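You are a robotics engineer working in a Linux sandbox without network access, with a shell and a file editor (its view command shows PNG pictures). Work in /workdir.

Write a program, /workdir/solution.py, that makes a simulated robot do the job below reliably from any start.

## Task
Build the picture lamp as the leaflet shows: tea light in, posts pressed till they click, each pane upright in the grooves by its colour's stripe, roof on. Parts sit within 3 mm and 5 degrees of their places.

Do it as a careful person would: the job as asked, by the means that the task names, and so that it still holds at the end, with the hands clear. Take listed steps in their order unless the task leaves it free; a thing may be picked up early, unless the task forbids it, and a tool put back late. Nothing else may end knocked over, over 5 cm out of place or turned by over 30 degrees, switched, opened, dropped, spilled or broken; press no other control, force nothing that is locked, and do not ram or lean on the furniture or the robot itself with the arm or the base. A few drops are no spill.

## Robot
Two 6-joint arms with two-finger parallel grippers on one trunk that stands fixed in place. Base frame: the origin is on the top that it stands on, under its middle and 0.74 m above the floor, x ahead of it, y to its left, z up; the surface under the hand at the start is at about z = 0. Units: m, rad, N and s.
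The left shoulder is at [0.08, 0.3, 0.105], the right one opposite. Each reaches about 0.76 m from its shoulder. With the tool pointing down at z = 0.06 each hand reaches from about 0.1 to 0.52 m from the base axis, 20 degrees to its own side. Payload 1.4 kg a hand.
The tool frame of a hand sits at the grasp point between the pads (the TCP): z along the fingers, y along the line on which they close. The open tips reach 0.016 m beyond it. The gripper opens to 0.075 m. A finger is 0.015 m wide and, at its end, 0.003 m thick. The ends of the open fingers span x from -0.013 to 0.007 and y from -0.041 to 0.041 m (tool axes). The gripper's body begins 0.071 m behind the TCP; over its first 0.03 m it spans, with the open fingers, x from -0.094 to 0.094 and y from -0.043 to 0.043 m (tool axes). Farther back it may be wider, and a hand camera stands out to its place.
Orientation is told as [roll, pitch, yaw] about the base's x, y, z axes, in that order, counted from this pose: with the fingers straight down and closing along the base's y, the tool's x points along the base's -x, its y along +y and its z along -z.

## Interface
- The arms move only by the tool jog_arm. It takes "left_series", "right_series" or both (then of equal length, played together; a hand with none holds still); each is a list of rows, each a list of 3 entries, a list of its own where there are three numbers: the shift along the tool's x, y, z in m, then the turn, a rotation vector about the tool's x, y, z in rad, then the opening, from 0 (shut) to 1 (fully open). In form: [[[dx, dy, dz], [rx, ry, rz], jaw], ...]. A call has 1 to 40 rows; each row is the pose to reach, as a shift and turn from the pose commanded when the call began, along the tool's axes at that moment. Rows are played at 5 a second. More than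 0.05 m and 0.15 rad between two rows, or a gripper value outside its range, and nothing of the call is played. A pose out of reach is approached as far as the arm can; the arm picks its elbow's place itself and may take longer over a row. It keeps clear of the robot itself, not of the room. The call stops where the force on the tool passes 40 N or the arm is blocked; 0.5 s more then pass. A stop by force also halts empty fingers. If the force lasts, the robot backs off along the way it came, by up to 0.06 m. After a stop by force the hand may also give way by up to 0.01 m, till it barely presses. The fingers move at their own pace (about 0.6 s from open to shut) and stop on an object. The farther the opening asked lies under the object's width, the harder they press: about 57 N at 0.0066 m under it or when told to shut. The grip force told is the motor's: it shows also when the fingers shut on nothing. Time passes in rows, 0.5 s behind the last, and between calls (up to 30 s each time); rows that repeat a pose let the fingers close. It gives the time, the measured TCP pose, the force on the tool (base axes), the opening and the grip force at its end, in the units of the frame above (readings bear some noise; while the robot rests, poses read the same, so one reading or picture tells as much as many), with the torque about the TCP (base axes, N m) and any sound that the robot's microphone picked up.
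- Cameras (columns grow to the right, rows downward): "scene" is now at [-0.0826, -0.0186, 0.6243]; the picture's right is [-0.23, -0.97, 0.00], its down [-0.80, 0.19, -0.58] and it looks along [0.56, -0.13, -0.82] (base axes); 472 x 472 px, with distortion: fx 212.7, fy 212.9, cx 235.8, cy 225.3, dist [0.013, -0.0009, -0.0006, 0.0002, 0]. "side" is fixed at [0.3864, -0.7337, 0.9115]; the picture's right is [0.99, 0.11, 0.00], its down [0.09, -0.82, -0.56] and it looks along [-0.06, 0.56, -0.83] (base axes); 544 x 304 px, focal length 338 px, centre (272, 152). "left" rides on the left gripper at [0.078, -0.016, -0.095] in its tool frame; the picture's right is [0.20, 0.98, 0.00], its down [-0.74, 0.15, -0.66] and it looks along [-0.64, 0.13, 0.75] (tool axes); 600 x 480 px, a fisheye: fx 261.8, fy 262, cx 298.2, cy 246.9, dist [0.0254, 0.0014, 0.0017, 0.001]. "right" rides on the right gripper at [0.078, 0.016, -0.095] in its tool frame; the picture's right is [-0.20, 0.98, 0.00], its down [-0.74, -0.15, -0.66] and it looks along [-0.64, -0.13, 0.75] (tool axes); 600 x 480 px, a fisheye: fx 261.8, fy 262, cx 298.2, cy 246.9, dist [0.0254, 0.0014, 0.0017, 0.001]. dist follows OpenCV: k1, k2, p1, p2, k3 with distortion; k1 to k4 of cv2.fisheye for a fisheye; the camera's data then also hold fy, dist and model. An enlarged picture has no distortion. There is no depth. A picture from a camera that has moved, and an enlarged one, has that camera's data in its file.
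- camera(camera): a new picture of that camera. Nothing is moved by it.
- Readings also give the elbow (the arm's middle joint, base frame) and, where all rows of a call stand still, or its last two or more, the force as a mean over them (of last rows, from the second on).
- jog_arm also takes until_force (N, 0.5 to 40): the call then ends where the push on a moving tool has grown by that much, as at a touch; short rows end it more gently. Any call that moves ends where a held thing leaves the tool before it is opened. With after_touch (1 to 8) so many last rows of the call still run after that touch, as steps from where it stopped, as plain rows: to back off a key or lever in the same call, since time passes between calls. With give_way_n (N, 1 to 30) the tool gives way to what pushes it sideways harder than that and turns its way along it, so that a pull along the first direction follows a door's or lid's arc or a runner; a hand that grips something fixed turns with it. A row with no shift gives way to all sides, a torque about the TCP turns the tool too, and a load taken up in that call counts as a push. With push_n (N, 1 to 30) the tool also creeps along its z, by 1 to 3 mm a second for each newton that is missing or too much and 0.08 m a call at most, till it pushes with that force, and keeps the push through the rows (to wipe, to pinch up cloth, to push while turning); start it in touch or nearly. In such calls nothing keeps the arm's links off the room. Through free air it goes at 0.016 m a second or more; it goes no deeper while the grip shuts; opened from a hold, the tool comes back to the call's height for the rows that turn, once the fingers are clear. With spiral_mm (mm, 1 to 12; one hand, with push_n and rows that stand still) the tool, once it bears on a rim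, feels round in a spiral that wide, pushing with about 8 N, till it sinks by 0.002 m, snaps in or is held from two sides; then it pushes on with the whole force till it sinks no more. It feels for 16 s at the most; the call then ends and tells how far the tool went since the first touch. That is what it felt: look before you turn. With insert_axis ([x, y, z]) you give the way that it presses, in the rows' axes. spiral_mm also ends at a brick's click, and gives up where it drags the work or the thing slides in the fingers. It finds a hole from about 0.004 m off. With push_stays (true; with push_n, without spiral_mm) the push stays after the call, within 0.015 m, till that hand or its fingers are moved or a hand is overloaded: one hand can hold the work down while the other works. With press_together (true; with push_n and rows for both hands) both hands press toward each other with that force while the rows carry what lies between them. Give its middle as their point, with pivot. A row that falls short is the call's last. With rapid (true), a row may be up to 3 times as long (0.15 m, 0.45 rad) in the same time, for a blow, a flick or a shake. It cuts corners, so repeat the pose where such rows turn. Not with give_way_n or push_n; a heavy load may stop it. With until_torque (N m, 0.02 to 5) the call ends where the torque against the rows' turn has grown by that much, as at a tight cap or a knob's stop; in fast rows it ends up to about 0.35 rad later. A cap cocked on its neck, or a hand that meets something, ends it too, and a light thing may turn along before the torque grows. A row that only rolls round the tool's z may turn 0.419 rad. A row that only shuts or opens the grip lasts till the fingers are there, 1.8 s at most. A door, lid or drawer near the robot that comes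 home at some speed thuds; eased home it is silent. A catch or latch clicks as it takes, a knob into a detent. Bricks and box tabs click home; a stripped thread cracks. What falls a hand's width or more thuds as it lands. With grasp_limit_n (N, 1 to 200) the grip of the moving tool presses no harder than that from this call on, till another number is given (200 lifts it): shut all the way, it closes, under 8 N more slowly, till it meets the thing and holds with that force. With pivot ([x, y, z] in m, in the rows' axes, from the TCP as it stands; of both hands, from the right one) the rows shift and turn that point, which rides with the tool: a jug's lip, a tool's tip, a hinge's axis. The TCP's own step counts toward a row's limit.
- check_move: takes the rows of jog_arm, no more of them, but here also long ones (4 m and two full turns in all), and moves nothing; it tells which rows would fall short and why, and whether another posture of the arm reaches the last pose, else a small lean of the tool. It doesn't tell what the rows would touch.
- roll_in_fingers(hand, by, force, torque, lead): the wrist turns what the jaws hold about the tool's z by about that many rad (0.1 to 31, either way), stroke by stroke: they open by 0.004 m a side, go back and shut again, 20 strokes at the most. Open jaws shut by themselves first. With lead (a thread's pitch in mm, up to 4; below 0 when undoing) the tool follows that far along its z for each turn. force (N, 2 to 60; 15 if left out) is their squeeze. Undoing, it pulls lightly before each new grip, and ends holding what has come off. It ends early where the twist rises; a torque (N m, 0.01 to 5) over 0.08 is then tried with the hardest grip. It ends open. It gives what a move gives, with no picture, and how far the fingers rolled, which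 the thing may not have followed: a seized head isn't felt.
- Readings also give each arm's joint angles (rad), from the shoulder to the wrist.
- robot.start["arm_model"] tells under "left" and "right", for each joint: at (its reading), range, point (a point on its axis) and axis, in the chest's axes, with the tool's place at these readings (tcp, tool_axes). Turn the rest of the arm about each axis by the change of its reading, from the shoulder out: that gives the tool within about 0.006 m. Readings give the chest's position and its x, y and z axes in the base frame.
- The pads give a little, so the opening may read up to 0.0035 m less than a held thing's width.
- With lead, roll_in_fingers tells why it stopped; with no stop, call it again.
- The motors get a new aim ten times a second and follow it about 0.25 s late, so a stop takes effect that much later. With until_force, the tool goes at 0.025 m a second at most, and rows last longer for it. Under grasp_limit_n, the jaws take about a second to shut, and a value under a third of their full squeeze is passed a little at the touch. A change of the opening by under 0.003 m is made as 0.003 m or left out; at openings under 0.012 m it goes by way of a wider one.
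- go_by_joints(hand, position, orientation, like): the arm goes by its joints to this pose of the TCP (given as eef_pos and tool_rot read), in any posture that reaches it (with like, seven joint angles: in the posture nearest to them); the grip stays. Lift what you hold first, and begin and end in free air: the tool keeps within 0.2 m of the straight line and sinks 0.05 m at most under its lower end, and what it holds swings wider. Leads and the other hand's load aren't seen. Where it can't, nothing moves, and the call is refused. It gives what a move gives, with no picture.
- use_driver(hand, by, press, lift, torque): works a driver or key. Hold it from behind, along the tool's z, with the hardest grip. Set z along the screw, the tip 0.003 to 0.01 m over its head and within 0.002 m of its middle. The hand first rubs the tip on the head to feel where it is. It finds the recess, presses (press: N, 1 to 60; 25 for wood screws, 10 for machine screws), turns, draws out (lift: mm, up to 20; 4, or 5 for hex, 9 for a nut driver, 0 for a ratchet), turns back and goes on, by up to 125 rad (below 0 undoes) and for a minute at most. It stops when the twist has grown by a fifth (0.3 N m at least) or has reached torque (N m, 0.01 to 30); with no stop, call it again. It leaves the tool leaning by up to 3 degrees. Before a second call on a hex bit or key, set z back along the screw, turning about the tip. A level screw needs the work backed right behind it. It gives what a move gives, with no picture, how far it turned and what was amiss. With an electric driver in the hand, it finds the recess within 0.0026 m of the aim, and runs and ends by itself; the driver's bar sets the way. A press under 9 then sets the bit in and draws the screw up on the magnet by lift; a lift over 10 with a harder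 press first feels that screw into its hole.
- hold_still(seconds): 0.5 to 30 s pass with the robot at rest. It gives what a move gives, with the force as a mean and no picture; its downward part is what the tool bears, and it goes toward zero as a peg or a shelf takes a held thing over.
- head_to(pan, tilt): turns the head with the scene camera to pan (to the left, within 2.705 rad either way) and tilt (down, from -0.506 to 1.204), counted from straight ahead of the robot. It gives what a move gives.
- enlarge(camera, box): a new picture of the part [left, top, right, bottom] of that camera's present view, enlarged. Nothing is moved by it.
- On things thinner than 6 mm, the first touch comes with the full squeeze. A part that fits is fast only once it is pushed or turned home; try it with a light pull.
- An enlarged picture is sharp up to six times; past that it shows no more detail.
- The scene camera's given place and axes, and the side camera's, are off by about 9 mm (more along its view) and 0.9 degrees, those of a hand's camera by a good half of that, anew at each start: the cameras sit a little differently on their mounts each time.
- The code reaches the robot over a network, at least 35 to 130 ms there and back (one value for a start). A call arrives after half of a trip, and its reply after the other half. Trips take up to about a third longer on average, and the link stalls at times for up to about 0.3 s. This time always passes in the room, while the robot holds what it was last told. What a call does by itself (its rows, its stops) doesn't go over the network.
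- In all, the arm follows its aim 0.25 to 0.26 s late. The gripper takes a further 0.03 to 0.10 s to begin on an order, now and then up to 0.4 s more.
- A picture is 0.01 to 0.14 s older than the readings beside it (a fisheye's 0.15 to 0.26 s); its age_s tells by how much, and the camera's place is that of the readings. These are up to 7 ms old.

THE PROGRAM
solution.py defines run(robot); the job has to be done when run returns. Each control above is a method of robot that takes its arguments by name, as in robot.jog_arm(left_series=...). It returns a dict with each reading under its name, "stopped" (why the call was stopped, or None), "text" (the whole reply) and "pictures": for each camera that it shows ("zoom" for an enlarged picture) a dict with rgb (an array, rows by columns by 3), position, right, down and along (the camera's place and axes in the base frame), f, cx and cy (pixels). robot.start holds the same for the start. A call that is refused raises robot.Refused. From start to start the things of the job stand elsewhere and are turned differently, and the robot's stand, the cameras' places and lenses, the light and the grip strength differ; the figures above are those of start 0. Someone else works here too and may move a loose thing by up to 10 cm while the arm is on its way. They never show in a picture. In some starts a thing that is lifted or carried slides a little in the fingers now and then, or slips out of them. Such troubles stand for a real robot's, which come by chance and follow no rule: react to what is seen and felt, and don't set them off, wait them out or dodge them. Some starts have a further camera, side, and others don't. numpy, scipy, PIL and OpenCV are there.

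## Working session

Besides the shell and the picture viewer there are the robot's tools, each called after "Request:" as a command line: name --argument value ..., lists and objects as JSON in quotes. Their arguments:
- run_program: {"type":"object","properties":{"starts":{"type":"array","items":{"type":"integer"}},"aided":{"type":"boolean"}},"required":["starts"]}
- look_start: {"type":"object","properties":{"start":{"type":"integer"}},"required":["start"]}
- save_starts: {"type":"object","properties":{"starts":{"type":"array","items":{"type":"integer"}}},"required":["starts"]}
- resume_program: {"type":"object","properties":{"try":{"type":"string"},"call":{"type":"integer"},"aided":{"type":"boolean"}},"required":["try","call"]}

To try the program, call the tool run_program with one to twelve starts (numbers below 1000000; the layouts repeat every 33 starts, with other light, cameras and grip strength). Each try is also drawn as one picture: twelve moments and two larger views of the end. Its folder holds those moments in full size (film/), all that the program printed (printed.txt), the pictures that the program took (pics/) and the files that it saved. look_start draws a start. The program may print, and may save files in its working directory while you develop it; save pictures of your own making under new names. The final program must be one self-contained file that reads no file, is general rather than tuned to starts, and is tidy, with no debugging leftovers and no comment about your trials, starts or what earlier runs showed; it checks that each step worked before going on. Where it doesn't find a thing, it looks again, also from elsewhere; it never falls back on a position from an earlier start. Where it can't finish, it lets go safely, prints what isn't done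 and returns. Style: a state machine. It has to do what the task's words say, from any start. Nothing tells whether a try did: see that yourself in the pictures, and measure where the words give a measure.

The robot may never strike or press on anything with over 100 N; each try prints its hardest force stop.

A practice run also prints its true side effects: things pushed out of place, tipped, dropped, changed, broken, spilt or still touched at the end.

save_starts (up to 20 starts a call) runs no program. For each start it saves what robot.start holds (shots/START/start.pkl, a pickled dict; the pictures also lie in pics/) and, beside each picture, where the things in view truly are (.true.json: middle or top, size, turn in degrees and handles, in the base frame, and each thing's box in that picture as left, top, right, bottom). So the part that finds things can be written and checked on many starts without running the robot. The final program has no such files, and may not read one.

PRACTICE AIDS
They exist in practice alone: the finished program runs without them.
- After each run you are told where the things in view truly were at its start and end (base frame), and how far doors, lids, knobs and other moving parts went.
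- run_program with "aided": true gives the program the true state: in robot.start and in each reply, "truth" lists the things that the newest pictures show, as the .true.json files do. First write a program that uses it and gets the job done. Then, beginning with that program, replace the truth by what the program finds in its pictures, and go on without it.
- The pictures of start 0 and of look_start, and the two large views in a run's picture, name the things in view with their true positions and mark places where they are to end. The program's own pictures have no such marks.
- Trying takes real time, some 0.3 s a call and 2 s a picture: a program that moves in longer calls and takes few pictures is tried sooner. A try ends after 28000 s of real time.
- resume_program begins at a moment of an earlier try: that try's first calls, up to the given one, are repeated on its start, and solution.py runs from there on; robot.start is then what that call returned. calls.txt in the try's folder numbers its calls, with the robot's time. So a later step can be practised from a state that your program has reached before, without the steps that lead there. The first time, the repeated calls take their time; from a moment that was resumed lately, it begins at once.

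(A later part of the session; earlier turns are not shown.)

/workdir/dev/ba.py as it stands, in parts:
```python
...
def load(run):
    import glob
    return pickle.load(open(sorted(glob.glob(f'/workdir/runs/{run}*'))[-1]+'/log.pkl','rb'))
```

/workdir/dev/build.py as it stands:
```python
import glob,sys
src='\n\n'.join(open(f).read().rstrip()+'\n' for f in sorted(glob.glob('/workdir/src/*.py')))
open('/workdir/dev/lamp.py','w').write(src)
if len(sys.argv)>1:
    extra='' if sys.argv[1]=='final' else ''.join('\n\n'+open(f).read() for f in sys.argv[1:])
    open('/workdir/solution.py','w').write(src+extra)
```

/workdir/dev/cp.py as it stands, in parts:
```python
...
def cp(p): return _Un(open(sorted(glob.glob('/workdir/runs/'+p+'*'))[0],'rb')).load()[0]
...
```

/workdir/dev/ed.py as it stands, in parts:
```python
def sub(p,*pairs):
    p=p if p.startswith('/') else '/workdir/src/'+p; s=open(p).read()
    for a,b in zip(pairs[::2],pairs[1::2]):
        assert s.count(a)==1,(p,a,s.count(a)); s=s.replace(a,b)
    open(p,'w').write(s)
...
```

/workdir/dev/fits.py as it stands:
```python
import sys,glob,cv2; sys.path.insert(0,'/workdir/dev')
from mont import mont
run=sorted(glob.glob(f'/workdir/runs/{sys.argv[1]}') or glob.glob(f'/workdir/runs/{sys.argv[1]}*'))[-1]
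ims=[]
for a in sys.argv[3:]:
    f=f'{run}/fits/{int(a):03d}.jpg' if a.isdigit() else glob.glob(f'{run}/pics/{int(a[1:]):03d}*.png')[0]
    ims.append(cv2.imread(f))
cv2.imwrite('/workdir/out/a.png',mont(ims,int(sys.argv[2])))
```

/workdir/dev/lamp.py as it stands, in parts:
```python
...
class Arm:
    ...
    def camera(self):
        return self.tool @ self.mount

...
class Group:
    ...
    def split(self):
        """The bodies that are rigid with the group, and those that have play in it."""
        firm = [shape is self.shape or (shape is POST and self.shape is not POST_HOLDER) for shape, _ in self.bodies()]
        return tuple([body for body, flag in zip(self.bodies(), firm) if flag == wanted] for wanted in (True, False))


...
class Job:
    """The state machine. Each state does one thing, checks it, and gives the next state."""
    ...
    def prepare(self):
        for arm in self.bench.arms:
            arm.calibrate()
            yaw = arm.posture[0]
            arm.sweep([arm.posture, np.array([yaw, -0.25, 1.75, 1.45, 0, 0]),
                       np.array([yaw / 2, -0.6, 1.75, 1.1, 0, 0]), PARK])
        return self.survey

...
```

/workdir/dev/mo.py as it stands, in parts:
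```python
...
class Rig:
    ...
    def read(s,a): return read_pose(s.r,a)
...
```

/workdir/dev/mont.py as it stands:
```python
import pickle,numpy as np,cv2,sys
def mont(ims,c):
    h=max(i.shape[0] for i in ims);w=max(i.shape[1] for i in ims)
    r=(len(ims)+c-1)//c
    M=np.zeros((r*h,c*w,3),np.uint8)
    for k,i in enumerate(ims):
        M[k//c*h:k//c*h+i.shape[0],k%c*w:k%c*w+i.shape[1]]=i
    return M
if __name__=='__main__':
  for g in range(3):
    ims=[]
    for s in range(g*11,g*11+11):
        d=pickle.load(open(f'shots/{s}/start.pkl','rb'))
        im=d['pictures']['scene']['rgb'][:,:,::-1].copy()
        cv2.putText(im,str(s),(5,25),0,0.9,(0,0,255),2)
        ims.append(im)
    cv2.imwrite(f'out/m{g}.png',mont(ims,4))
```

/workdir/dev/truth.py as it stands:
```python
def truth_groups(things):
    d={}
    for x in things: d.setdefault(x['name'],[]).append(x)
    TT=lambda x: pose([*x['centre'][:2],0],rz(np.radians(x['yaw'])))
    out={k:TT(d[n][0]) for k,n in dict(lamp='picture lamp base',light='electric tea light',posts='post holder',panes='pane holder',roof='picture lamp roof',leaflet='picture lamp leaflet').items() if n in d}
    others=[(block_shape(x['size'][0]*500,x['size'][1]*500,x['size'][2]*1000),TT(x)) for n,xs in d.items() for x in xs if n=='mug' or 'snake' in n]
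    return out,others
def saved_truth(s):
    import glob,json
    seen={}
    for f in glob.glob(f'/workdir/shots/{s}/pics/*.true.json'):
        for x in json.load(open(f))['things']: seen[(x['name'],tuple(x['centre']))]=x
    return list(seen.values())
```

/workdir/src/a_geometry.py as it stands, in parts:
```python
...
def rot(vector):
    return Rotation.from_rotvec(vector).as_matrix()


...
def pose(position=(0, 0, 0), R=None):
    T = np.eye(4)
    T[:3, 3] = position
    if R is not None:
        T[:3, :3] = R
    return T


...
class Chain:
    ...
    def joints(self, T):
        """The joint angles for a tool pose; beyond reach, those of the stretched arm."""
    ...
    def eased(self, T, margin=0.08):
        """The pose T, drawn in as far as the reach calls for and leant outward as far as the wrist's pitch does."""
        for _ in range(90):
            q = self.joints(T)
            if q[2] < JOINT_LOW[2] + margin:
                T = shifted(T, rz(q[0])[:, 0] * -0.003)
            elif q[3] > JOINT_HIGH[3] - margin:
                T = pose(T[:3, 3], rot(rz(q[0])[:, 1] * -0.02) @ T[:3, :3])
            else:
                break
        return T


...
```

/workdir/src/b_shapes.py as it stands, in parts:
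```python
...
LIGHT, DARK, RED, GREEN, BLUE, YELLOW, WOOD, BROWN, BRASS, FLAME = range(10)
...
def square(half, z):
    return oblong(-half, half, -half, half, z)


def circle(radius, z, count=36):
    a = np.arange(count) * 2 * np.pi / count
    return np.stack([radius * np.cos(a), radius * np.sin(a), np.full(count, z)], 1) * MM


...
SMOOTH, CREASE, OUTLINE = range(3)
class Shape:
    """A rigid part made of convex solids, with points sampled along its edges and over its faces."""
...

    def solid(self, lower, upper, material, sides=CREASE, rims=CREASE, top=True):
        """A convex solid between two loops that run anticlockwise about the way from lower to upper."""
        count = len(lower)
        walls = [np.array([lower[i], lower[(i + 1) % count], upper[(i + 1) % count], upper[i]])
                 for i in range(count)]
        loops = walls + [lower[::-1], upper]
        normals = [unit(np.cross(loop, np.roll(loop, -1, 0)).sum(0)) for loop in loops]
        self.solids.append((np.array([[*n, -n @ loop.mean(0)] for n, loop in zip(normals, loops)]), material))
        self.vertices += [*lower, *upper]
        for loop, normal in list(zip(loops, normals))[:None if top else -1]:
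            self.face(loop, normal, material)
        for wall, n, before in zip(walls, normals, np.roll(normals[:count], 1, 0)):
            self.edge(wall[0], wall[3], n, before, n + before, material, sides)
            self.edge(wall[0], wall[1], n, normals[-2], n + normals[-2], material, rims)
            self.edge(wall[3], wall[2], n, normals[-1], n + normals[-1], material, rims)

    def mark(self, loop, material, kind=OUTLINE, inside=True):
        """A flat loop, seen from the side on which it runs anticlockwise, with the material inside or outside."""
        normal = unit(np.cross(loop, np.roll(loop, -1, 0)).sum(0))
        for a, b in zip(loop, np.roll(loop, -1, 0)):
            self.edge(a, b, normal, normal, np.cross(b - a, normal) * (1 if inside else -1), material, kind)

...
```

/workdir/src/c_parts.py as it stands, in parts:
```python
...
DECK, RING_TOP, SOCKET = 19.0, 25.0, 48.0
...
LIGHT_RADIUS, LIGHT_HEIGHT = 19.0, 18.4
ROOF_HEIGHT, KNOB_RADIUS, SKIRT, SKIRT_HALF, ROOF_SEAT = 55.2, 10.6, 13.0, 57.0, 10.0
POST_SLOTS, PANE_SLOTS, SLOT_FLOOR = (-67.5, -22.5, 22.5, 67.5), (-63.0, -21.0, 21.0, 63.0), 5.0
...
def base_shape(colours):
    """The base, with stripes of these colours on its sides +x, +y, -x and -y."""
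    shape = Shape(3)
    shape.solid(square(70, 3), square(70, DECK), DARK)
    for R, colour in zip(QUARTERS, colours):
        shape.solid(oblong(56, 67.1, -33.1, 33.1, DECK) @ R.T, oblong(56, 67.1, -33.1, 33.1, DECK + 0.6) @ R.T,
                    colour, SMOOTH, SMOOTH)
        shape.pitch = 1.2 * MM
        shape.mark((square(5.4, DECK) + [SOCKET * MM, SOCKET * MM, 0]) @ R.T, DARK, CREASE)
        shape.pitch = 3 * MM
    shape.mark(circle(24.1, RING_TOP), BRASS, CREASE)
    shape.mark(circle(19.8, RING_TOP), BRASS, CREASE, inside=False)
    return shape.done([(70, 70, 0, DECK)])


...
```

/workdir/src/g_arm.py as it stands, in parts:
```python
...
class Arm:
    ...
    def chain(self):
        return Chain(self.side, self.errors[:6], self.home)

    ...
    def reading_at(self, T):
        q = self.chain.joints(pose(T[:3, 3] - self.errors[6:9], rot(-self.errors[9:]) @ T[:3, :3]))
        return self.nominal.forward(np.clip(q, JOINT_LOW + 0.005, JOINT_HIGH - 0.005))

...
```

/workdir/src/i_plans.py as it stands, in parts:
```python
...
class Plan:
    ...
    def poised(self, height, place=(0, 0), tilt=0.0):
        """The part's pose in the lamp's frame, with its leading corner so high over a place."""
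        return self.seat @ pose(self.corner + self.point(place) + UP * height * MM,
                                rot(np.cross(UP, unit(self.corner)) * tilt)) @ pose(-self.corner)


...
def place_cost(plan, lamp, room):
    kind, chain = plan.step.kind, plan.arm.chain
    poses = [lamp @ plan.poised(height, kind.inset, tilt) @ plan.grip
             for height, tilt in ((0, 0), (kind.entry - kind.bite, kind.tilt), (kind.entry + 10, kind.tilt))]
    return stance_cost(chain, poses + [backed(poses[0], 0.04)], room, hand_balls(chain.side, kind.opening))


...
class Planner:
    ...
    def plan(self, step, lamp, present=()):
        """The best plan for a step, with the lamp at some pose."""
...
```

```bash
cd /workdir && awk '{c=substr($2,2)+0; if (c>=19 && c<=39) print}' runs/027_start16/trace.txt | grep -v "  kf\|jog" | cut -c1-100 | grep -v "fit.*\[0\.[0-9]*, "; python3 dev/fits.py 027_start16 1 $(awk '{c=substr($2,2)+0; if (c==25 || c==36) print}' runs/027_start16/trace.txt | grep fit | awk '{print $4}' | sed -n '2p;4p')
```

```text
   32 c019    fit 9 sup 0.99/339 [ -0.2   0.3   0.2 |  0.5  0.1 -0.1] sd [0.1 0.  0.1] 
   32 c019    fit 10 sup 0.97/366 [  0.0  -0.0   0.0 |  0.0 -0.0 -0.0] sd [0.1 0.  0.1] 
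   32 c019    fit 11 sup 0.97/304 [ -0.1  -0.2  -0.0 | -0.0 -0.0 -0.0] sd [0.1 0.1 0.1] 
   32 c019 watch [ 1.9  0.  45.7] rot [-0.7 -0.1  0.1] F [3.1 0.4 0.5] lag [-1.7  0.2 -0.8] inhand [
   32 c019 == line_up
   35 c022    fit 12 sup 0.98/412 [ -0.2  -0.2  -0.3 |  0.1  0.1 -0.2] sd [0.  0.  0.1] 
   35 c022    fit 13 sup 0.95/304 [ -0.1  -0.1  -0.0 | -0.0 -0.0 -0.0] sd [0.1 0.1 0.2] 
   35 c022 watch [-1.7 -0.2 15. ] rot [-0.4  0.3 -0.1] F [-2.  0. -2.] lag [1.8 0.3 0.2] inhand [  0
   37 c025    fit 14 sup 0.96/429 [  0.2   0.1   0.1 |  0.1 -0.0  0.0] sd [0.  0.  0.1] 
   37 c025    fit 15 sup 0.91/304 [ -0.1  -0.2  -0.0 |  0.0  0.0 -0.0] sd [0.2 0.1 0.2] 
   37 c025 watch [-1.1 -0.9  8.8] rot [-0.1  0.3  0.1] F [3.  0.  1.5] lag [0.9 0.9 0.1] inhand [  0
   37 c025 == enter
   38 c028    fit 16 sup 0.96/427 [ -0.3   0.4   0.1 | -0.0  0.1  0.0] sd [0.  0.  0.1] 
   38 c028    fit 17 sup 0.95/304 [ -0.0  -0.2   0.0 |  0.0  0.0 -0.0] sd [0.1 0.1 0.2] 
   38 c028 watch [-0.7 -0.9  4.5] rot [-0.1  0.   0.1] F [0.4 1.  1.2] lag [ 0.9  0.4 -0.3] inhand [
   42 c032    fit 18 sup 0.96/419 [  0.3  -0.0   0.1 |  0.0 -0.1 -0.0] sd [0.  0.  0.1] 
   42 c032    fit 19 sup 0.45/288 [  0.1  -0.2   0.0 | -0.0 -0.0 -0.0] sd [0.3 0.1 0.3] 
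   42 c032    fit 20 sup 0.62/298 [ -0.1  -0.0   0.1 |  0.1 -0.6 -0.0] sd [0.2 0.1 0.2] 
   42 c032    fit 21 sup 0.57/302 [ -0.3  -0.1   0.5 | -0.4  1.1  0.0] sd [0.3 0.1 0.3] 
   42 c032    fit 22 sup 0.64/288 [  0.7  -0.1  -0.7 | -1.2  3.5 -0.0] sd [0.2 0.1 0.2] 
   42 c032    fit 23 sup 0.62/294 [ -1.2  -0.7   0.9 | -0.7  1.7 -0.0] sd [0.2 0.1 0.2] 
   42 c032    fit 24 sup 0.62/294 [ -3.0  -1.3   2.1 |  0.2 -0.9 -0.0] sd [0.2 0.2 0.2] 
   42 c032    fit 25 sup 0.68/290 [  0.7  -0.3  -1.1 |  0.7 -1.8 -0.0] sd [0.2 0.1 0.2] 
   42 c032    fit 26 sup 0.62/288 [ -1.5  -1.0   2.4 | -1.2  3.4 -0.0] sd [0.2 0.2 0.2] 
   42 c032 watch [1.1 0.2 0.8] rot [-0.   1.2  0.1] F [ 0.9  0.  -0.5] lag [0.7 0.1 0.5] inhand [ -0
   46 c036    fit 27 sup 0.95/419 [ -0.2  -0.4  -0.3 | -0.0 -0.0 -0.0] sd [0.  0.  0.1] 
   46 c036    fit 28 sup 0.44/288 [  0.1  -0.0   0.0 |  0.0  0.0  0.0] sd [0.3 0.2 0.3] 
   46 c036    fit 29 sup 0.57/298 [ -2.0  -0.4   0.6 |  0.5 -1.6  0.0] sd [0.2 0.2 0.2] 
   46 c036    fit 30 sup 0.58/294 [ -1.7  -0.4   0.3 | -0.2  0.3 -0.0] sd [0.3 0.2 0.3] 
   46 c036    fit 31 sup 0.59/288 [ -0.8  -0.3  -0.6 | -0.7  2.3 -0.0] sd [0.3 0.2 0.2] 
   46 c036    fit 32 sup 0.71/240 [ -2.2  -0.8   1.7 | -0.5  1.3 -0.0] sd [0.3 0.3 0.2] 
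   46 c036    fit 33 sup 0.58/288 [ -2.5  -0.9   0.6 |  0.4 -1.1 -0.0] sd [0.3 0.3 0.3] 
   46 c036    fit 34 sup 0.77/168 [ -2.1  -1.0   2.6 | -0.9  2.5 -0.0] sd [0.5 0.5 0.6] 
   46 c036    fit 35 sup 0.66/172 [ -0.5  -0.5   0.8 | -1.0  2.7 -0.0] sd [0.4 0.4 0.4] 
   46 c036 watch [ 4.4 -0.3 -2.4] rot [-0.  -4.3  0. ] F [2.6 0.6 1.5] lag [-0.7  0.3  0.7] inhand [
   46 c036 == lower
   51 c039    fit 36 sup 0.95/421 [ -0.6  -0.1   0.1 | -0.1  0.1  0.0] sd [0.  0.  0.1] 
   51 c039    fit 37 sup 0.44/294 [  0.0  -0.1   0.0 | -0.0 -0.0 -0.0] sd [0.5 0.3 0.6] 
   51 c039    fit 38 sup 0.90/288 [ -2.5  -0.5   2.9 | -0.5  1.7  0.0] sd [0.1 0.2 0.1] 
   51 c039    fit 39 sup 0.90/288 [ -2.5  -0.5   2.9 | -0.5  1.7  0.0] sd [0.1 0.2 0.1] 
   51 c039    fit 40 sup 0.92/288 [ -2.6  -0.5   3.0 |  0.7 -1.9  0.0] sd [0.1 0.2 0.2] 
   51 c039    fit 41 sup 0.90/288 [ -2.5  -0.5   2.9 | -0.5  1.7  0.0] sd [0.1 0.2 0.1] 
   51 c039    fit 42 sup 0.92/288 [ -2.3  -0.4   1.6 |  0.8 -2.1  0.0] sd [0.1 0.2 0.2] 
   51 c039    fit 43 sup 0.70/294 [ -1.4  -0.4   1.2 | -0.1  0.4 -0.0] sd [0.3 0.3 0.3] 
   51 c039    fit 44 sup 0.89/288 [ -2.6  -0.5   4.4 | -1.4  4.3  0.0] sd [0.1 0.2 0.2] 
   51 c039 watch [ 0.4 -0.2  2.3] rot [ 0.2  0.9 -0.1] F [-3.  -0.4 -1.3] lag [-3.   0.5  0.3] inhan
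   51 c039 == set_down
```

View /workdir/out/a.png

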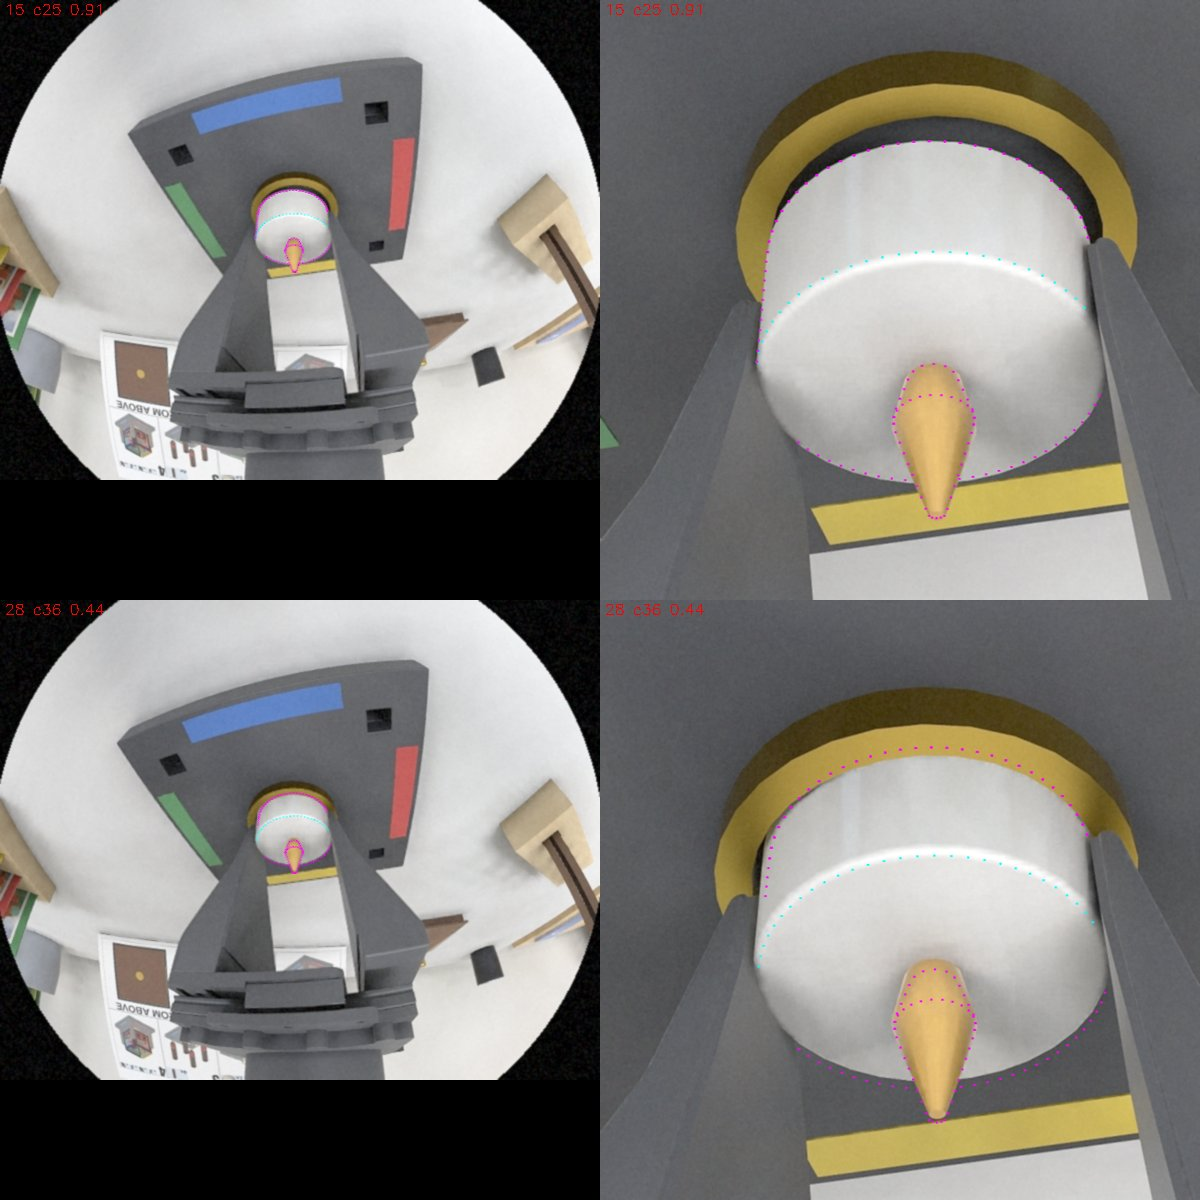

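```bash
cd /workdir && cat > /tmp/e.py <<'EOF'
exec(open('/workdir/dev/ed.py').read())
sub('c_parts.py','13.0, 57.0, 10.0','13.0, 57.0, 9.0',
'''    shape = Shape(3)
    shape.solid(square(70, 3)''','''    shape = Shape(3)
    shape.screen(circle(19.8, DECK, 12), circle(19.8, RING_TOP, 12), DARK)
    shape.solid(square(70, 3)''')
sub('b_shapes.py','sides=CREASE, rims=CREASE, top=True):','sides=CREASE, rims=CREASE):',
'list(zip(loops, normals))[:None if top else -1]:','zip(loops, normals):',
'''    def mark(self, loop''','''    def screen(self, lower, upper, material):
        """A hollow into which one cannot see: it hides what lies in it, and shows nothing itself."""
        edges, faces = len(self.edge_rows), len(self.face_rows)
        self.solid(lower, upper, material)
        del self.edge_rows[edges:], self.face_rows[faces:]

    def mark(self, loop''')
sub('g_arm.py','''        q = self.chain.joints(pose(T[:3, 3] - self.errors[6:9], rot(-self.errors[9:]) @ T[:3, :3]))
''','''        chain = self.chain
        q = chain.joints(chain.eased(pose(T[:3, 3] - self.errors[6:9], rot(-self.errors[9:]) @ T[:3, :3]), 0.005))
''')
sub('a_geometry.py','for _ in range(90):','for _ in range(200):','* -0.003)','* -0.001)','* -0.02) @','* -0.008) @')
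sub('i_plans.py','''    poses = [lamp @ plan.poised(height, kind.inset, tilt) @ plan.grip
             for height, tilt in ((0, 0), (kind.entry - kind.bite, kind.tilt), (kind.entry + 10, kind.tilt))]''',
'''    poses = [lamp @ plan.poised(height, kind.inset, tilt) @ plan.grip for height, tilt in
             ((0, 0), (kind.entry - kind.bite, 0), (kind.entry - kind.bite, kind.tilt), (kind.entry + 10, kind.tilt))]''')
EOF
python3 /tmp/e.py && python3 dev/build.py dev/aid.py dev/hook.py && cat dev/truth.py && cat > /tmp/v.py <<'EOF'
exec(open('/workdir/dev/cp.py').read()); exec(open('/workdir/dev/truth.py').read())
log=pickle.load(open('/workdir/runs/007_start2/log.pkl','rb'))
for i in range(7,13):
    l=log[i]; print(i,type(l), [k for k in l][:8] if isinstance(l,dict) else [type(x) for x in l])
P={}
for st in range(33):
    g,o=truth_groups(saved_truth(st))
    for k,T in g.items(): P.setdefault(k,[]).append(T[:2,3])
for k,v in P.items(): print(k,len(v),np.min(v,0),np.max(v,0))
EOF
python3 /tmp/v.py
```

```text
def truth_groups(things):
    d={}
    for x in things: d.setdefault(x['name'],[]).append(x)
    TT=lambda x: pose([*x['centre'][:2],0],rz(np.radians(x['yaw'])))
    out={k:TT(d[n][0]) for k,n in dict(lamp='picture lamp base',light='electric tea light',posts='post holder',panes='pane holder',roof='picture lamp roof',leaflet='picture lamp leaflet').items() if n in d}
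    others=[(block_shape(x['size'][0]*500,x['size'][1]*500,x['size'][2]*1000),TT(x)) for n,xs in d.items() for x in xs if n=='mug' or 'snake' in n]
    return out,others
def saved_truth(s):
    import glob,json
    seen={}
    for f in glob.glob(f'/workdir/shots/{s}/pics/*.true.json'):
        for x in json.load(open(f))['things']: seen[(x['name'],tuple(x['centre']))]=x
    return list(seen.values())
7 <class 'dict'> ['tag', 'cam', 'pic', 'r', 'truth']
8 <class 'dict'> ['tag', 'cam', 'pic', 'r', 'truth']
9 <class 'dict'> ['tag', 'cam', 'pic']
10 <class 'dict'> ['tag', 'cam', 'pic']
11 <class 'dict'> ['tag', 'cam', 'pic']
12 <class 'dict'> ['tag', 'cam', 'pic']
lamp 33 [ 0.2  -0.26] [0.48 0.32]
light 33 [ 0.07 -0.4 ] [0.33 0.27]
posts 33 [ 0.14 -0.01] [0.49 0.63]
panes 33 [ 0.16 -0.55] [0.49 0.08]
roof 33 [ 0.28 -0.07] [0.62 0.65]
leaflet 29 [ 0.51 -0.31] [0.72 0.31]
```

```bash
cd /workdir && cat > /tmp/v.py <<'EOF'
exec(open('/workdir/dev/cp.py').read()); exec(open('/workdir/dev/truth.py').read())
G=[truth_groups(saved_truth(st))[0] for st in range(33)]
for k in 'light posts panes roof'.split():
    v=np.array([g[k][:2,3] for g in G]); print(k,'xmin',np.argsort(v[:,0])[:3],'ymin',np.argsort(v[:,1])[:3],'ymax',np.argsort(-v[:,1])[:3])
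EOF
python3 /tmp/v.py; cat > dev/exp6.py <<'EOF'
def run(robot):
    import pickle
    job=Job(robot); Job.survey=None; job.prepare(); out=dict(start=robot.start['pictures']['scene'],views=[])
    for pan in (0,0.5,-0.5):
        r=robot.head_to(pan=pan,tilt=0.95)
        if pan==0: print(list(r.get('pictures',{})))
        wide=robot.camera(camera='scene')['pictures']['scene']
        tiles=[robot.enlarge(camera='scene',box=[u,v,u+161,v+161])['pictures']['zoom'] for v in (60,215) for u in (0,155,310)]
        out['views'].append((pan,wide,tiles))
    pickle.dump(out,open('views.pkl','wb'))
EOF
python3 dev/build.py dev/exp6.py
```

```text
light xmin [ 5  1 19] ymin [16  0 18] ymax [ 2 28 23]
posts xmin [24 23  0] ymin [ 0 31 30] ymax [ 2 24 20]
panes xmin [32 21  7] ymin [16 30 31] ymax [ 2 23 20]
roof xmin [ 0 29 23] ymin [27 16 31] ymax [ 2 28 20]
```

Request:
run_program --starts '[33,35,38,49,53,57,63,65,41,55]'

```text
start 33: the program ran to its end; ended at 17 s after 28 calls; force stops 0; side effects: none; picture: runs/028_start33/film.png
truly, at the start (base frame, m): picture lamp base middle [0.309, -0.168, 0.013], turned -65.0 degrees; electric tea light middle [0.244, -0.367, 0.018], turned 19.0 degrees; red picture pane middle [0.505, -0.401, 0.054], turned -81.0 degrees; blue picture pane middle [0.425, -0.414, 0.054], turned -81.0 degrees; green picture pane middle [0.549, -0.394, 0.054], turned -81.0 degrees; yellow picture pane middle [0.466, -0.407, 0.054], turned -81.0 degrees; picture lamp roof middle [0.277, 0.114, 0.028], turned -81.0 degrees; corner post middle [0.115, 0.044, 0.06], turned -52.0 degrees; corner post middle [0.142, 0.008, 0.06], turned -52.0 degrees; corner post middle [0.17, -0.027, 0.06], turned -52.0 degrees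; corner post middle [0.197, -0.063, 0.06], turned -52.0 degrees; mug middle [0.22, 0.548, 0.048], turned 93.0 degrees; pane holder middle [0.486, -0.404, 0.012], turned -81.0 degrees; post holder middle [0.156, -0.01, 0.015], turned -52.0 degrees; picture lamp leaflet middle [0.64, -0.06, 0.133], turned -44.0 degrees
truly, at the end (base frame, m): picture lamp base middle [0.309, -0.168, 0.013], turned -65.0 degrees; electric tea light middle [0.244, -0.367, 0.018], turned 19.0 degrees; red picture pane middle [0.505, -0.401, 0.054], turned -81.0 degrees; blue picture pane middle [0.425, -0.414, 0.054], turned -81.0 degrees; green picture pane middle [0.549, -0.394, 0.054], turned -81.0 degrees; yellow picture pane middle [0.466, -0.407, 0.054], turned -81.0 degrees; picture lamp roof middle [0.277, 0.114, 0.028], turned -81.0 degrees; corner post middle [0.115, 0.044, 0.06], turned -52.0 degrees; corner post middle [0.142, 0.008, 0.06], turned -52.0 degrees; corner post middle [0.17, -0.027, 0.06], turned -52.0 degrees; corner post middle [0.197, -0.063, 0.06], turned -52.0 degrees
[]

start 35: the program ran to its end; ended at 17 s after 28 calls; force stops 0; side effects: none; picture: runs/028_start35/film.png
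truly, at the start (base frame, m): picture lamp base middle [0.394, 0.323, 0.013], turned 164.0 degrees; electric tea light middle [0.142, 0.273, 0.018], turned 175.0 degrees; red picture pane middle [0.326, 0.082, 0.054], turned -96.0 degrees; blue picture pane middle [0.245, 0.091, 0.054], turned -96.0 degrees; green picture pane middle [0.371, 0.077, 0.054], turned -96.0 degrees; yellow picture pane middle [0.287, 0.086, 0.054], turned -96.0 degrees; picture lamp roof middle [0.461, 0.645, 0.028], turned -67.0 degrees; corner post middle [0.319, 0.682, 0.06], turned -131.0 degrees; corner post middle [0.289, 0.648, 0.06], turned -131.0 degrees; corner post middle [0.26, 0.614, 0.06], turned -131.0 degrees; corner post middle [0.23, 0.58, 0.06], turned -131.0 degrees; snake plant middle [0.598, -0.282, 0.25], turned -74.0 degrees; picture lamp leaflet middle [0.645, 0.313, 0.133], turned -94.0 degrees; pane holder middle [0.307, 0.084, 0.012], turned -96.0 degrees; post holder middle [0.275, 0.631, 0.015], turned -131.0 degrees
truly, at the end (base frame, m): picture lamp base middle [0.394, 0.323, 0.013], turned 164.0 degrees; electric tea light middle [0.142, 0.273, 0.018], turned 175.0 degrees; red picture pane middle [0.326, 0.082, 0.054], turned -96.0 degrees; blue picture pane middle [0.245, 0.091, 0.054], turned -96.0 degrees; green picture pane middle [0.371, 0.077, 0.054], turned -96.0 degrees; yellow picture pane middle [0.287, 0.086, 0.054], turned -96.0 degrees; picture lamp roof middle [0.461, 0.645, 0.028], turned -67.0 degrees; corner post middle [0.319, 0.682, 0.06], turned -131.0 degrees; corner post middle [0.289, 0.648, 0.06], turned -131.0 degrees; corner post middle [0.26, 0.614, 0.06], turned -131.0 degrees; corner post middle [0.23, 0.58, 0.06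], turned -131.0 degrees
[]

start 38: the program ran to its end; ended at 19 s after 28 calls; force stops 0; side effects: none; picture: runs/028_start38/film.png
truly, at the start (base frame, m): picture lamp base middle [0.251, 0.16, 0.013], turned 22.0 degrees; electric tea light middle [0.065, 0.122, 0.018], turned -166.0 degrees; red picture pane middle [0.22, -0.17, 0.054], turned -124.0 degrees; blue picture pane middle [0.153, -0.125, 0.054], turned -124.0 degrees; green picture pane middle [0.257, -0.195, 0.054], turned -124.0 degrees; yellow picture pane middle [0.187, -0.148, 0.054], turned -124.0 degrees; picture lamp roof middle [0.496, 0.136, 0.028], turned -139.0 degrees; corner post middle [0.498, 0.345, 0.06], turned -136.0 degrees; corner post middle [0.465, 0.314, 0.06], turned -136.0 degrees; corner post middle [0.433, 0.283, 0.06], turned -136.0 degrees; corner post middle [0.4, 0.252, 0.06], turned -136.0 degrees; snake plant middle [0.026, -0.611, 0.25], turned -121.0 degrees; pane holder middle [0.204, -0.159, 0.012], turned -124.0 degrees; post holder middle [0.449, 0.299, 0.015], turned -136.0 degrees; picture lamp leaflet middle [0.513, -0.175, 0.133], turned -142.0 degrees
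truly, at the end (base frame, m): picture lamp base middle [0.251, 0.16, 0.013], turned 22.0 degrees; electric tea light middle [0.065, 0.122, 0.018], turned -166.0 degrees; red picture pane middle [0.22, -0.17, 0.054], turned -124.0 degrees; blue picture pane middle [0.153, -0.125, 0.054], turned -124.0 degrees; green picture pane middle [0.257, -0.195, 0.054], turned -124.0 degrees; yellow picture pane middle [0.187, -0.148, 0.054], turned -124.0 degrees; picture lamp roof middle [0.496, 0.136, 0.028], turned -139.0 degrees; corner post middle [0.498, 0.345, 0.06], turned -136.0 degrees; corner post middle [0.465, 0.314, 0.06], turned -136.0 degrees; corner post middle [0.433, 0.283, 0.06], turned -136.0 degrees; corner post middle [0.4, 0.252, 0.06], turned -136.0 degrees; picture lamp leaflet middle [0.513, -0.175, 0.133], turned -142.0 degrees; post holder middle [0.449, 0.299, 0.015], turned -136.0 degrees
[]

start 49: the program ran to its end; ended at 17 s after 28 calls; force stops 0; side effects: none; picture: runs/028_start49/film.png
truly, at the start (base frame, m): picture lamp base middle [0.252, -0.229, 0.013], turned -160.0 degrees; electric tea light middle [0.324, -0.403, 0.018], turned -40.0 degrees; red picture pane middle [0.344, -0.552, 0.054], turned -102.0 degrees; blue picture pane middle [0.264, -0.536, 0.054], turned -102.0 degrees; green picture pane middle [0.388, -0.562, 0.054], turned -102.0 degrees; yellow picture pane middle [0.305, -0.544, 0.054], turned -102.0 degrees; picture lamp roof middle [0.505, -0.001, 0.028], turned -79.0 degrees; corner post middle [0.276, 0.11, 0.06], turned -108.0 degrees; corner post middle [0.261, 0.068, 0.06], turned -108.0 degrees; corner post middle [0.247, 0.025, 0.06], turned -108.0 degrees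; corner post middle [0.233, -0.018, 0.06], turned -108.0 degrees; picture lamp leaflet middle [0.644, -0.309, 0.133], turned -85.0 degrees; pane holder middle [0.325, -0.548, 0.012], turned -102.0 degrees; post holder middle [0.254, 0.046, 0.015], turned -108.0 degrees; mug middle [0.714, 0.378, 0.048], turned 53.0 degrees
truly, at the end (base frame, m): picture lamp base middle [0.252, -0.229, 0.013], turned -160.0 degrees; electric tea light middle [0.324, -0.403, 0.018], turned -40.0 degrees; red picture pane middle [0.344, -0.552, 0.054], turned -102.0 degrees; blue picture pane middle [0.264, -0.536, 0.054], turned -102.0 degrees; green picture pane middle [0.388, -0.562, 0.054], turned -102.0 degrees; yellow picture pane middle [0.305, -0.544, 0.054], turned -102.0 degrees; picture lamp roof middle [0.505, -0.001, 0.028], turned -79.0 degrees; corner post middle [0.276, 0.11, 0.06], turned -108.0 degrees; corner post middle [0.261, 0.068, 0.06], turned -108.0 degrees; corner post middle [0.247, 0.025, 0.06], turned -108.0 degrees; corner post middle [0.233, -0.018, 0.06], turned -108.0 degrees
[]

start 53: the program ran to its end; ended at 16 s after 28 calls; force stops 0; side effects: none; picture: runs/028_start53/film.png
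truly, at the start (base frame, m): picture lamp base middle [0.318, 0.239, 0.013], turned -118.0 degrees; electric tea light middle [0.164, 0.132, 0.018], turned -164.0 degrees; red picture pane middle [0.262, 0.0, 0.054], turned -100.0 degrees; blue picture pane middle [0.182, 0.014, 0.054], turned -100.0 degrees; green picture pane middle [0.306, -0.008, 0.054], turned -100.0 degrees; yellow picture pane middle [0.223, 0.007, 0.054], turned -100.0 degrees; picture lamp roof middle [0.396, 0.506, 0.028], turned 123.0 degrees; corner post middle [0.167, 0.565, 0.06], turned -63.0 degrees; corner post middle [0.187, 0.525, 0.06], turned -63.0 degrees; corner post middle [0.207, 0.484, 0.06], turned -63.0 degrees; corner post middle [0.227, 0.444, 0.06], turned -63.0 degrees; picture lamp leaflet middle [0.592, 0.311, 0.133], turned -94.0 degrees; snake plant middle [0.587, -0.324, 0.25], turned -75.0 degrees; pane holder middle [0.243, 0.003, 0.012], turned -100.0 degrees; post holder middle [0.197, 0.505, 0.015], turned -63.0 degrees
truly, at the end (base frame, m): picture lamp base middle [0.318, 0.239, 0.013], turned -118.0 degrees; electric tea light middle [0.164, 0.132, 0.018], turned -164.0 degrees; red picture pane middle [0.262, 0.0, 0.054], turned -100.0 degrees; blue picture pane middle [0.182, 0.014, 0.054], turned -100.0 degrees; green picture pane middle [0.306, -0.008, 0.054], turned -100.0 degrees; yellow picture pane middle [0.223, 0.007, 0.054], turned -100.0 degrees; picture lamp roof middle [0.396, 0.506, 0.028], turned 123.0 degrees; corner post middle [0.167, 0.565, 0.06], turned -63.0 degrees; corner post middle [0.187, 0.525, 0.06], turned -63.0 degrees; corner post middle [0.207, 0.484, 0.06], turned -63.0 degrees; corner post middle [0.227,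 0.444, 0.06], turned -63.0 degrees; picture lamp leaflet middle [0.592, 0.311, 0.133], turned -94.0 degrees
[]

start 57: the program ran to its end; ended at 18 s after 28 calls; force stops 0; side effects: none; picture: runs/028_start57/film.png
truly, at the start (base frame, m): picture lamp base middle [0.319, 0.211, 0.013], turned -175.0 degrees; electric tea light middle [0.141, 0.092, 0.018], turned -80.0 degrees; red picture pane middle [0.416, -0.007, 0.054], turned -71.0 degrees; blue picture pane middle [0.339, -0.034, 0.054], turned -71.0 degrees; green picture pane middle [0.458, 0.007, 0.054], turned -71.0 degrees; yellow picture pane middle [0.379, -0.02, 0.054], turned -71.0 degrees; picture lamp roof middle [0.361, 0.441, 0.028], turned 8.0 degrees; corner post middle [0.16, 0.62, 0.06], turned -105.0 degrees; corner post middle [0.148, 0.576, 0.06], turned -105.0 degrees; corner post middle [0.137, 0.532, 0.06], turned -105.0 degrees; corner post middle [0.125, 0.489, 0.06], turned -105.0 degrees; picture lamp leaflet middle [0.571, 0.303, 0.133], turned -91.0 degrees; snake plant middle [0.624, -0.346, 0.25], turned -69.0 degrees; pane holder middle [0.397, -0.014, 0.012], turned -71.0 degrees; post holder middle [0.143, 0.554, 0.015], turned -105.0 degrees
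truly, at the end (base frame, m): picture lamp base middle [0.319, 0.211, 0.013], turned -175.0 degrees; electric tea light middle [0.141, 0.092, 0.018], turned -80.0 degrees; red picture pane middle [0.416, -0.007, 0.054], turned -71.0 degrees; blue picture pane middle [0.339, -0.034, 0.054], turned -71.0 degrees; green picture pane middle [0.458, 0.007, 0.054], turned -71.0 degrees; yellow picture pane middle [0.379, -0.02, 0.054], turned -71.0 degrees; picture lamp roof middle [0.361, 0.441, 0.028], turned 8.0 degrees; corner post middle [0.16, 0.62, 0.06], turned -105.0 degrees; corner post middle [0.148, 0.576, 0.06], turned -105.0 degrees; corner post middle [0.137, 0.532, 0.06], turned -105.0 degrees; corner post middle [0.125, 0.489, 0.06], turned -105.0 degrees; picture lamp leaflet middle [0.571, 0.303, 0.133], turned -91.0 degrees
[]

start 63: the program ran to its end; ended at 19 s after 28 calls; force stops 0; side effects: none; picture: runs/028_start63/film.png
truly, at the start (base frame, m): picture lamp base middle [0.366, -0.257, 0.013], turned 33.0 degrees; electric tea light middle [0.153, -0.263, 0.018], turned 157.0 degrees; red picture pane middle [0.326, -0.513, 0.054], turned -94.0 degrees; blue picture pane middle [0.245, -0.508, 0.054], turned -94.0 degrees; green picture pane middle [0.371, -0.516, 0.054], turned -94.0 degrees; yellow picture pane middle [0.287, -0.511, 0.054], turned -94.0 degrees; picture lamp roof middle [0.491, 0.03, 0.028], turned 72.0 degrees; corner post middle [0.211, 0.088, 0.06], turned -54.0 degrees; corner post middle [0.237, 0.052, 0.06], turned -54.0 degrees; corner post middle [0.264, 0.015, 0.06], turned -54.0 degrees; corner post middle [0.29, -0.021, 0.06], turned -54.0 degrees; pane holder middle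 [0.307, -0.512, 0.012], turned -94.0 degrees; post holder middle [0.25, 0.033, 0.015], turned -54.0 degrees; mug middle [0.706, 0.402, 0.048], turned 54.0 degrees
truly, at the end (base frame, m): picture lamp base middle [0.366, -0.257, 0.013], turned 33.0 degrees; electric tea light middle [0.153, -0.263, 0.018], turned 157.0 degrees; red picture pane middle [0.326, -0.513, 0.054], turned -94.0 degrees; blue picture pane middle [0.245, -0.508, 0.054], turned -94.0 degrees; green picture pane middle [0.371, -0.516, 0.054], turned -94.0 degrees; yellow picture pane middle [0.287, -0.511, 0.054], turned -94.0 degrees; picture lamp roof middle [0.491, 0.03, 0.028], turned 72.0 degrees; corner post middle [0.211, 0.088, 0.06], turned -54.0 degrees; corner post middle [0.237, 0.052, 0.06], turned -54.0 degrees; corner post middle [0.264, 0.015, 0.06], turned -54.0 degrees; corner post middle [0.29, -0.021, 0.06], turned -54.0 degrees
[]

start 65: the program ran to its end; ended at 17 s after 28 calls; force stops 0; side effects: none; picture: runs/028_start65/film.png
truly, at the start (base frame, m): picture lamp base middle [0.394, -0.021, 0.013], turned 16.0 degrees; electric tea light middle [0.195, 0.147, 0.018], turned 71.0 degrees; red picture pane middle [0.179, -0.105, 0.054], turned -100.0 degrees; blue picture pane middle [0.099, -0.091, 0.054], turned -100.0 degrees; green picture pane middle [0.223, -0.112, 0.054], turned -100.0 degrees; yellow picture pane middle [0.14, -0.098, 0.054], turned -100.0 degrees; picture lamp roof middle [0.522, 0.141, 0.028], turned -116.0 degrees; corner post middle [0.482, 0.362, 0.06], turned -135.0 degrees; corner post middle [0.45, 0.33, 0.06], turned -135.0 degrees; corner post middle [0.418, 0.299, 0.06], turned -135.0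 degrees; corner post middle [0.386, 0.267, 0.06], turned -135.0 degrees; post holder middle [0.434, 0.314, 0.015], turned -135.0 degrees; picture lamp leaflet middle [0.522, -0.224, 0.133], turned -136.0 degrees; pane holder middle [0.16, -0.102, 0.012], turned -100.0 degrees; snake plant middle [0.126, -0.618, 0.25], turned -117.0 degrees
truly, at the end (base frame, m): picture lamp base middle [0.394, -0.021, 0.013], turned 16.0 degrees; electric tea light middle [0.195, 0.147, 0.018], turned 71.0 degrees; red picture pane middle [0.179, -0.105, 0.054], turned -100.0 degrees; blue picture pane middle [0.099, -0.091, 0.054], turned -100.0 degrees; green picture pane middle [0.223, -0.112, 0.054], turned -100.0 degrees; yellow picture pane middle [0.14, -0.098, 0.054], turned -100.0 degrees; picture lamp roof middle [0.522, 0.141, 0.028], turned -116.0 degrees; corner post middle [0.482, 0.362, 0.06], turned -135.0 degrees; corner post middle [0.45, 0.33, 0.06], turned -135.0 degrees; corner post middle [0.418, 0.299, 0.06], turned -135.0 degrees; corner post middle [0.386, 0.267, 0.06], turned -135.0 degrees; picture lamp leaflet middle [0.522, -0.224, 0.133], turned -136.0 degrees; post holder middle [0.434, 0.314, 0.015], turned -135.0 degrees
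[]

start 41: the program ran to its end; ended at 18 s after 28 calls; force stops 0; side effects: none; picture: runs/028_start41/film.png
truly, at the start (base frame, m): picture lamp base middle [0.462, -0.121, 0.013], turned 166.0 degrees; electric tea light middle [0.208, -0.071, 0.018], turned 149.0 degrees; red picture pane middle [0.232, -0.323, 0.054], turned -84.0 degrees; blue picture pane middle [0.151, -0.331, 0.054], turned -84.0 degrees; green picture pane middle [0.276, -0.319, 0.054], turned -84.0 degrees; yellow picture pane middle [0.193, -0.327, 0.054], turned -84.0 degrees; picture lamp roof middle [0.499, 0.156, 0.028], turned 6.0 degrees; corner post middle [0.219, 0.225, 0.06], turned -92.0 degrees; corner post middle [0.217, 0.18, 0.06], turned -92.0 degrees; corner post middle [0.215, 0.135, 0.06], turned -92.0 degrees; corner post middle [0.214, 0.09, 0.06], turned -92.0 degrees; pane holder middle [0.212, -0.325, 0.012], turned -84.0 degrees; post holder middle [0.216, 0.157, 0.015], turned -92.0 degrees; picture lamp leaflet middle [0.688, -0.107, 0.133], turned -95.0 degrees; snake plant middle [0.629, -0.655, 0.25], turned -75.0 degrees; mug middle [0.76, 0.558, 0.048], turned 45.0 degrees
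truly, at the end (base frame, m): picture lamp base middle [0.462, -0.121, 0.013], turned 166.0 degrees; electric tea light middle [0.208, -0.071, 0.018], turned 149.0 degrees; red picture pane middle [0.232, -0.323, 0.054], turned -84.0 degrees; blue picture pane middle [0.151, -0.331, 0.054], turned -84.0 degrees; green picture pane middle [0.276, -0.319, 0.054], turned -84.0 degrees; yellow picture pane middle [0.193, -0.327, 0.054], turned -84.0 degrees; picture lamp roof middle [0.499, 0.156, 0.028], turned 6.0 degrees; corner post middle [0.219, 0.225, 0.06], turned -92.0 degrees; corner post middle [0.217, 0.18, 0.06], turned -92.0 degrees; corner post middle [0.215, 0.135, 0.06], turned -92.0 degrees; corner post middle [0.214, 0.09, 0.06], turned -92.0 degrees
[]

start 55: the program ran to its end; ended at 15 s after 28 calls; force stops 0; side effects: none; picture: runs/028_start55/film.png
truly, at the start (base frame, m): picture lamp base middle [0.472, -0.022, 0.013], turned 2.0 degrees; electric tea light middle [0.172, -0.019, 0.018], turned -116.0 degrees; red picture pane middle [0.425, -0.265, 0.054], turned -120.0 degrees; blue picture pane middle [0.355, -0.225, 0.054], turned -120.0 degrees; green picture pane middle [0.464, -0.287, 0.054], turned -120.0 degrees; yellow picture pane middle [0.391, -0.246, 0.054], turned -120.0 degrees; picture lamp roof middle [0.431, 0.323, 0.028], turned 42.0 degrees; corner post middle [0.253, 0.289, 0.06], turned -118.0 degrees; corner post middle [0.232, 0.249, 0.06], turned -118.0 degrees; corner post middle [0.211, 0.21, 0.06], turned -118.0 degrees; corner post middle [0.189, 0.17, 0.06], turned -118.0 degrees; pane holder middle [0.408, -0.255, 0.012], turned -120.0 degrees; post holder middle [0.221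, 0.23, 0.015], turned -118.0 degrees; picture lamp leaflet middle [0.695, 0.094, 0.133], turned -79.0 degrees
truly, at the end (base frame, m): picture lamp base middle [0.472, -0.022, 0.013], turned 2.0 degrees; electric tea light middle [0.172, -0.019, 0.018], turned -116.0 degrees; red picture pane middle [0.425, -0.265, 0.054], turned -120.0 degrees; blue picture pane middle [0.355, -0.225, 0.054], turned -120.0 degrees; green picture pane middle [0.464, -0.287, 0.054], turned -120.0 degrees; yellow picture pane middle [0.391, -0.246, 0.054], turned -120.0 degrees; picture lamp roof middle [0.431, 0.323, 0.028], turned 42.0 degrees; corner post middle [0.253, 0.289, 0.06], turned -118.0 degrees; corner post middle [0.232, 0.249, 0.06], turned -118.0 degrees; corner post middle [0.211, 0.21, 0.06], turned -118.0 degrees; corner post middle [0.189, 0.17, 0.06], turned -118.0 degrees; pane holder middle [0.408, -0.255, 0.012], turned -120.0 degrees; post holder middle [0.221, 0.23, 0.015], turned -118.0 degrees
[]
```

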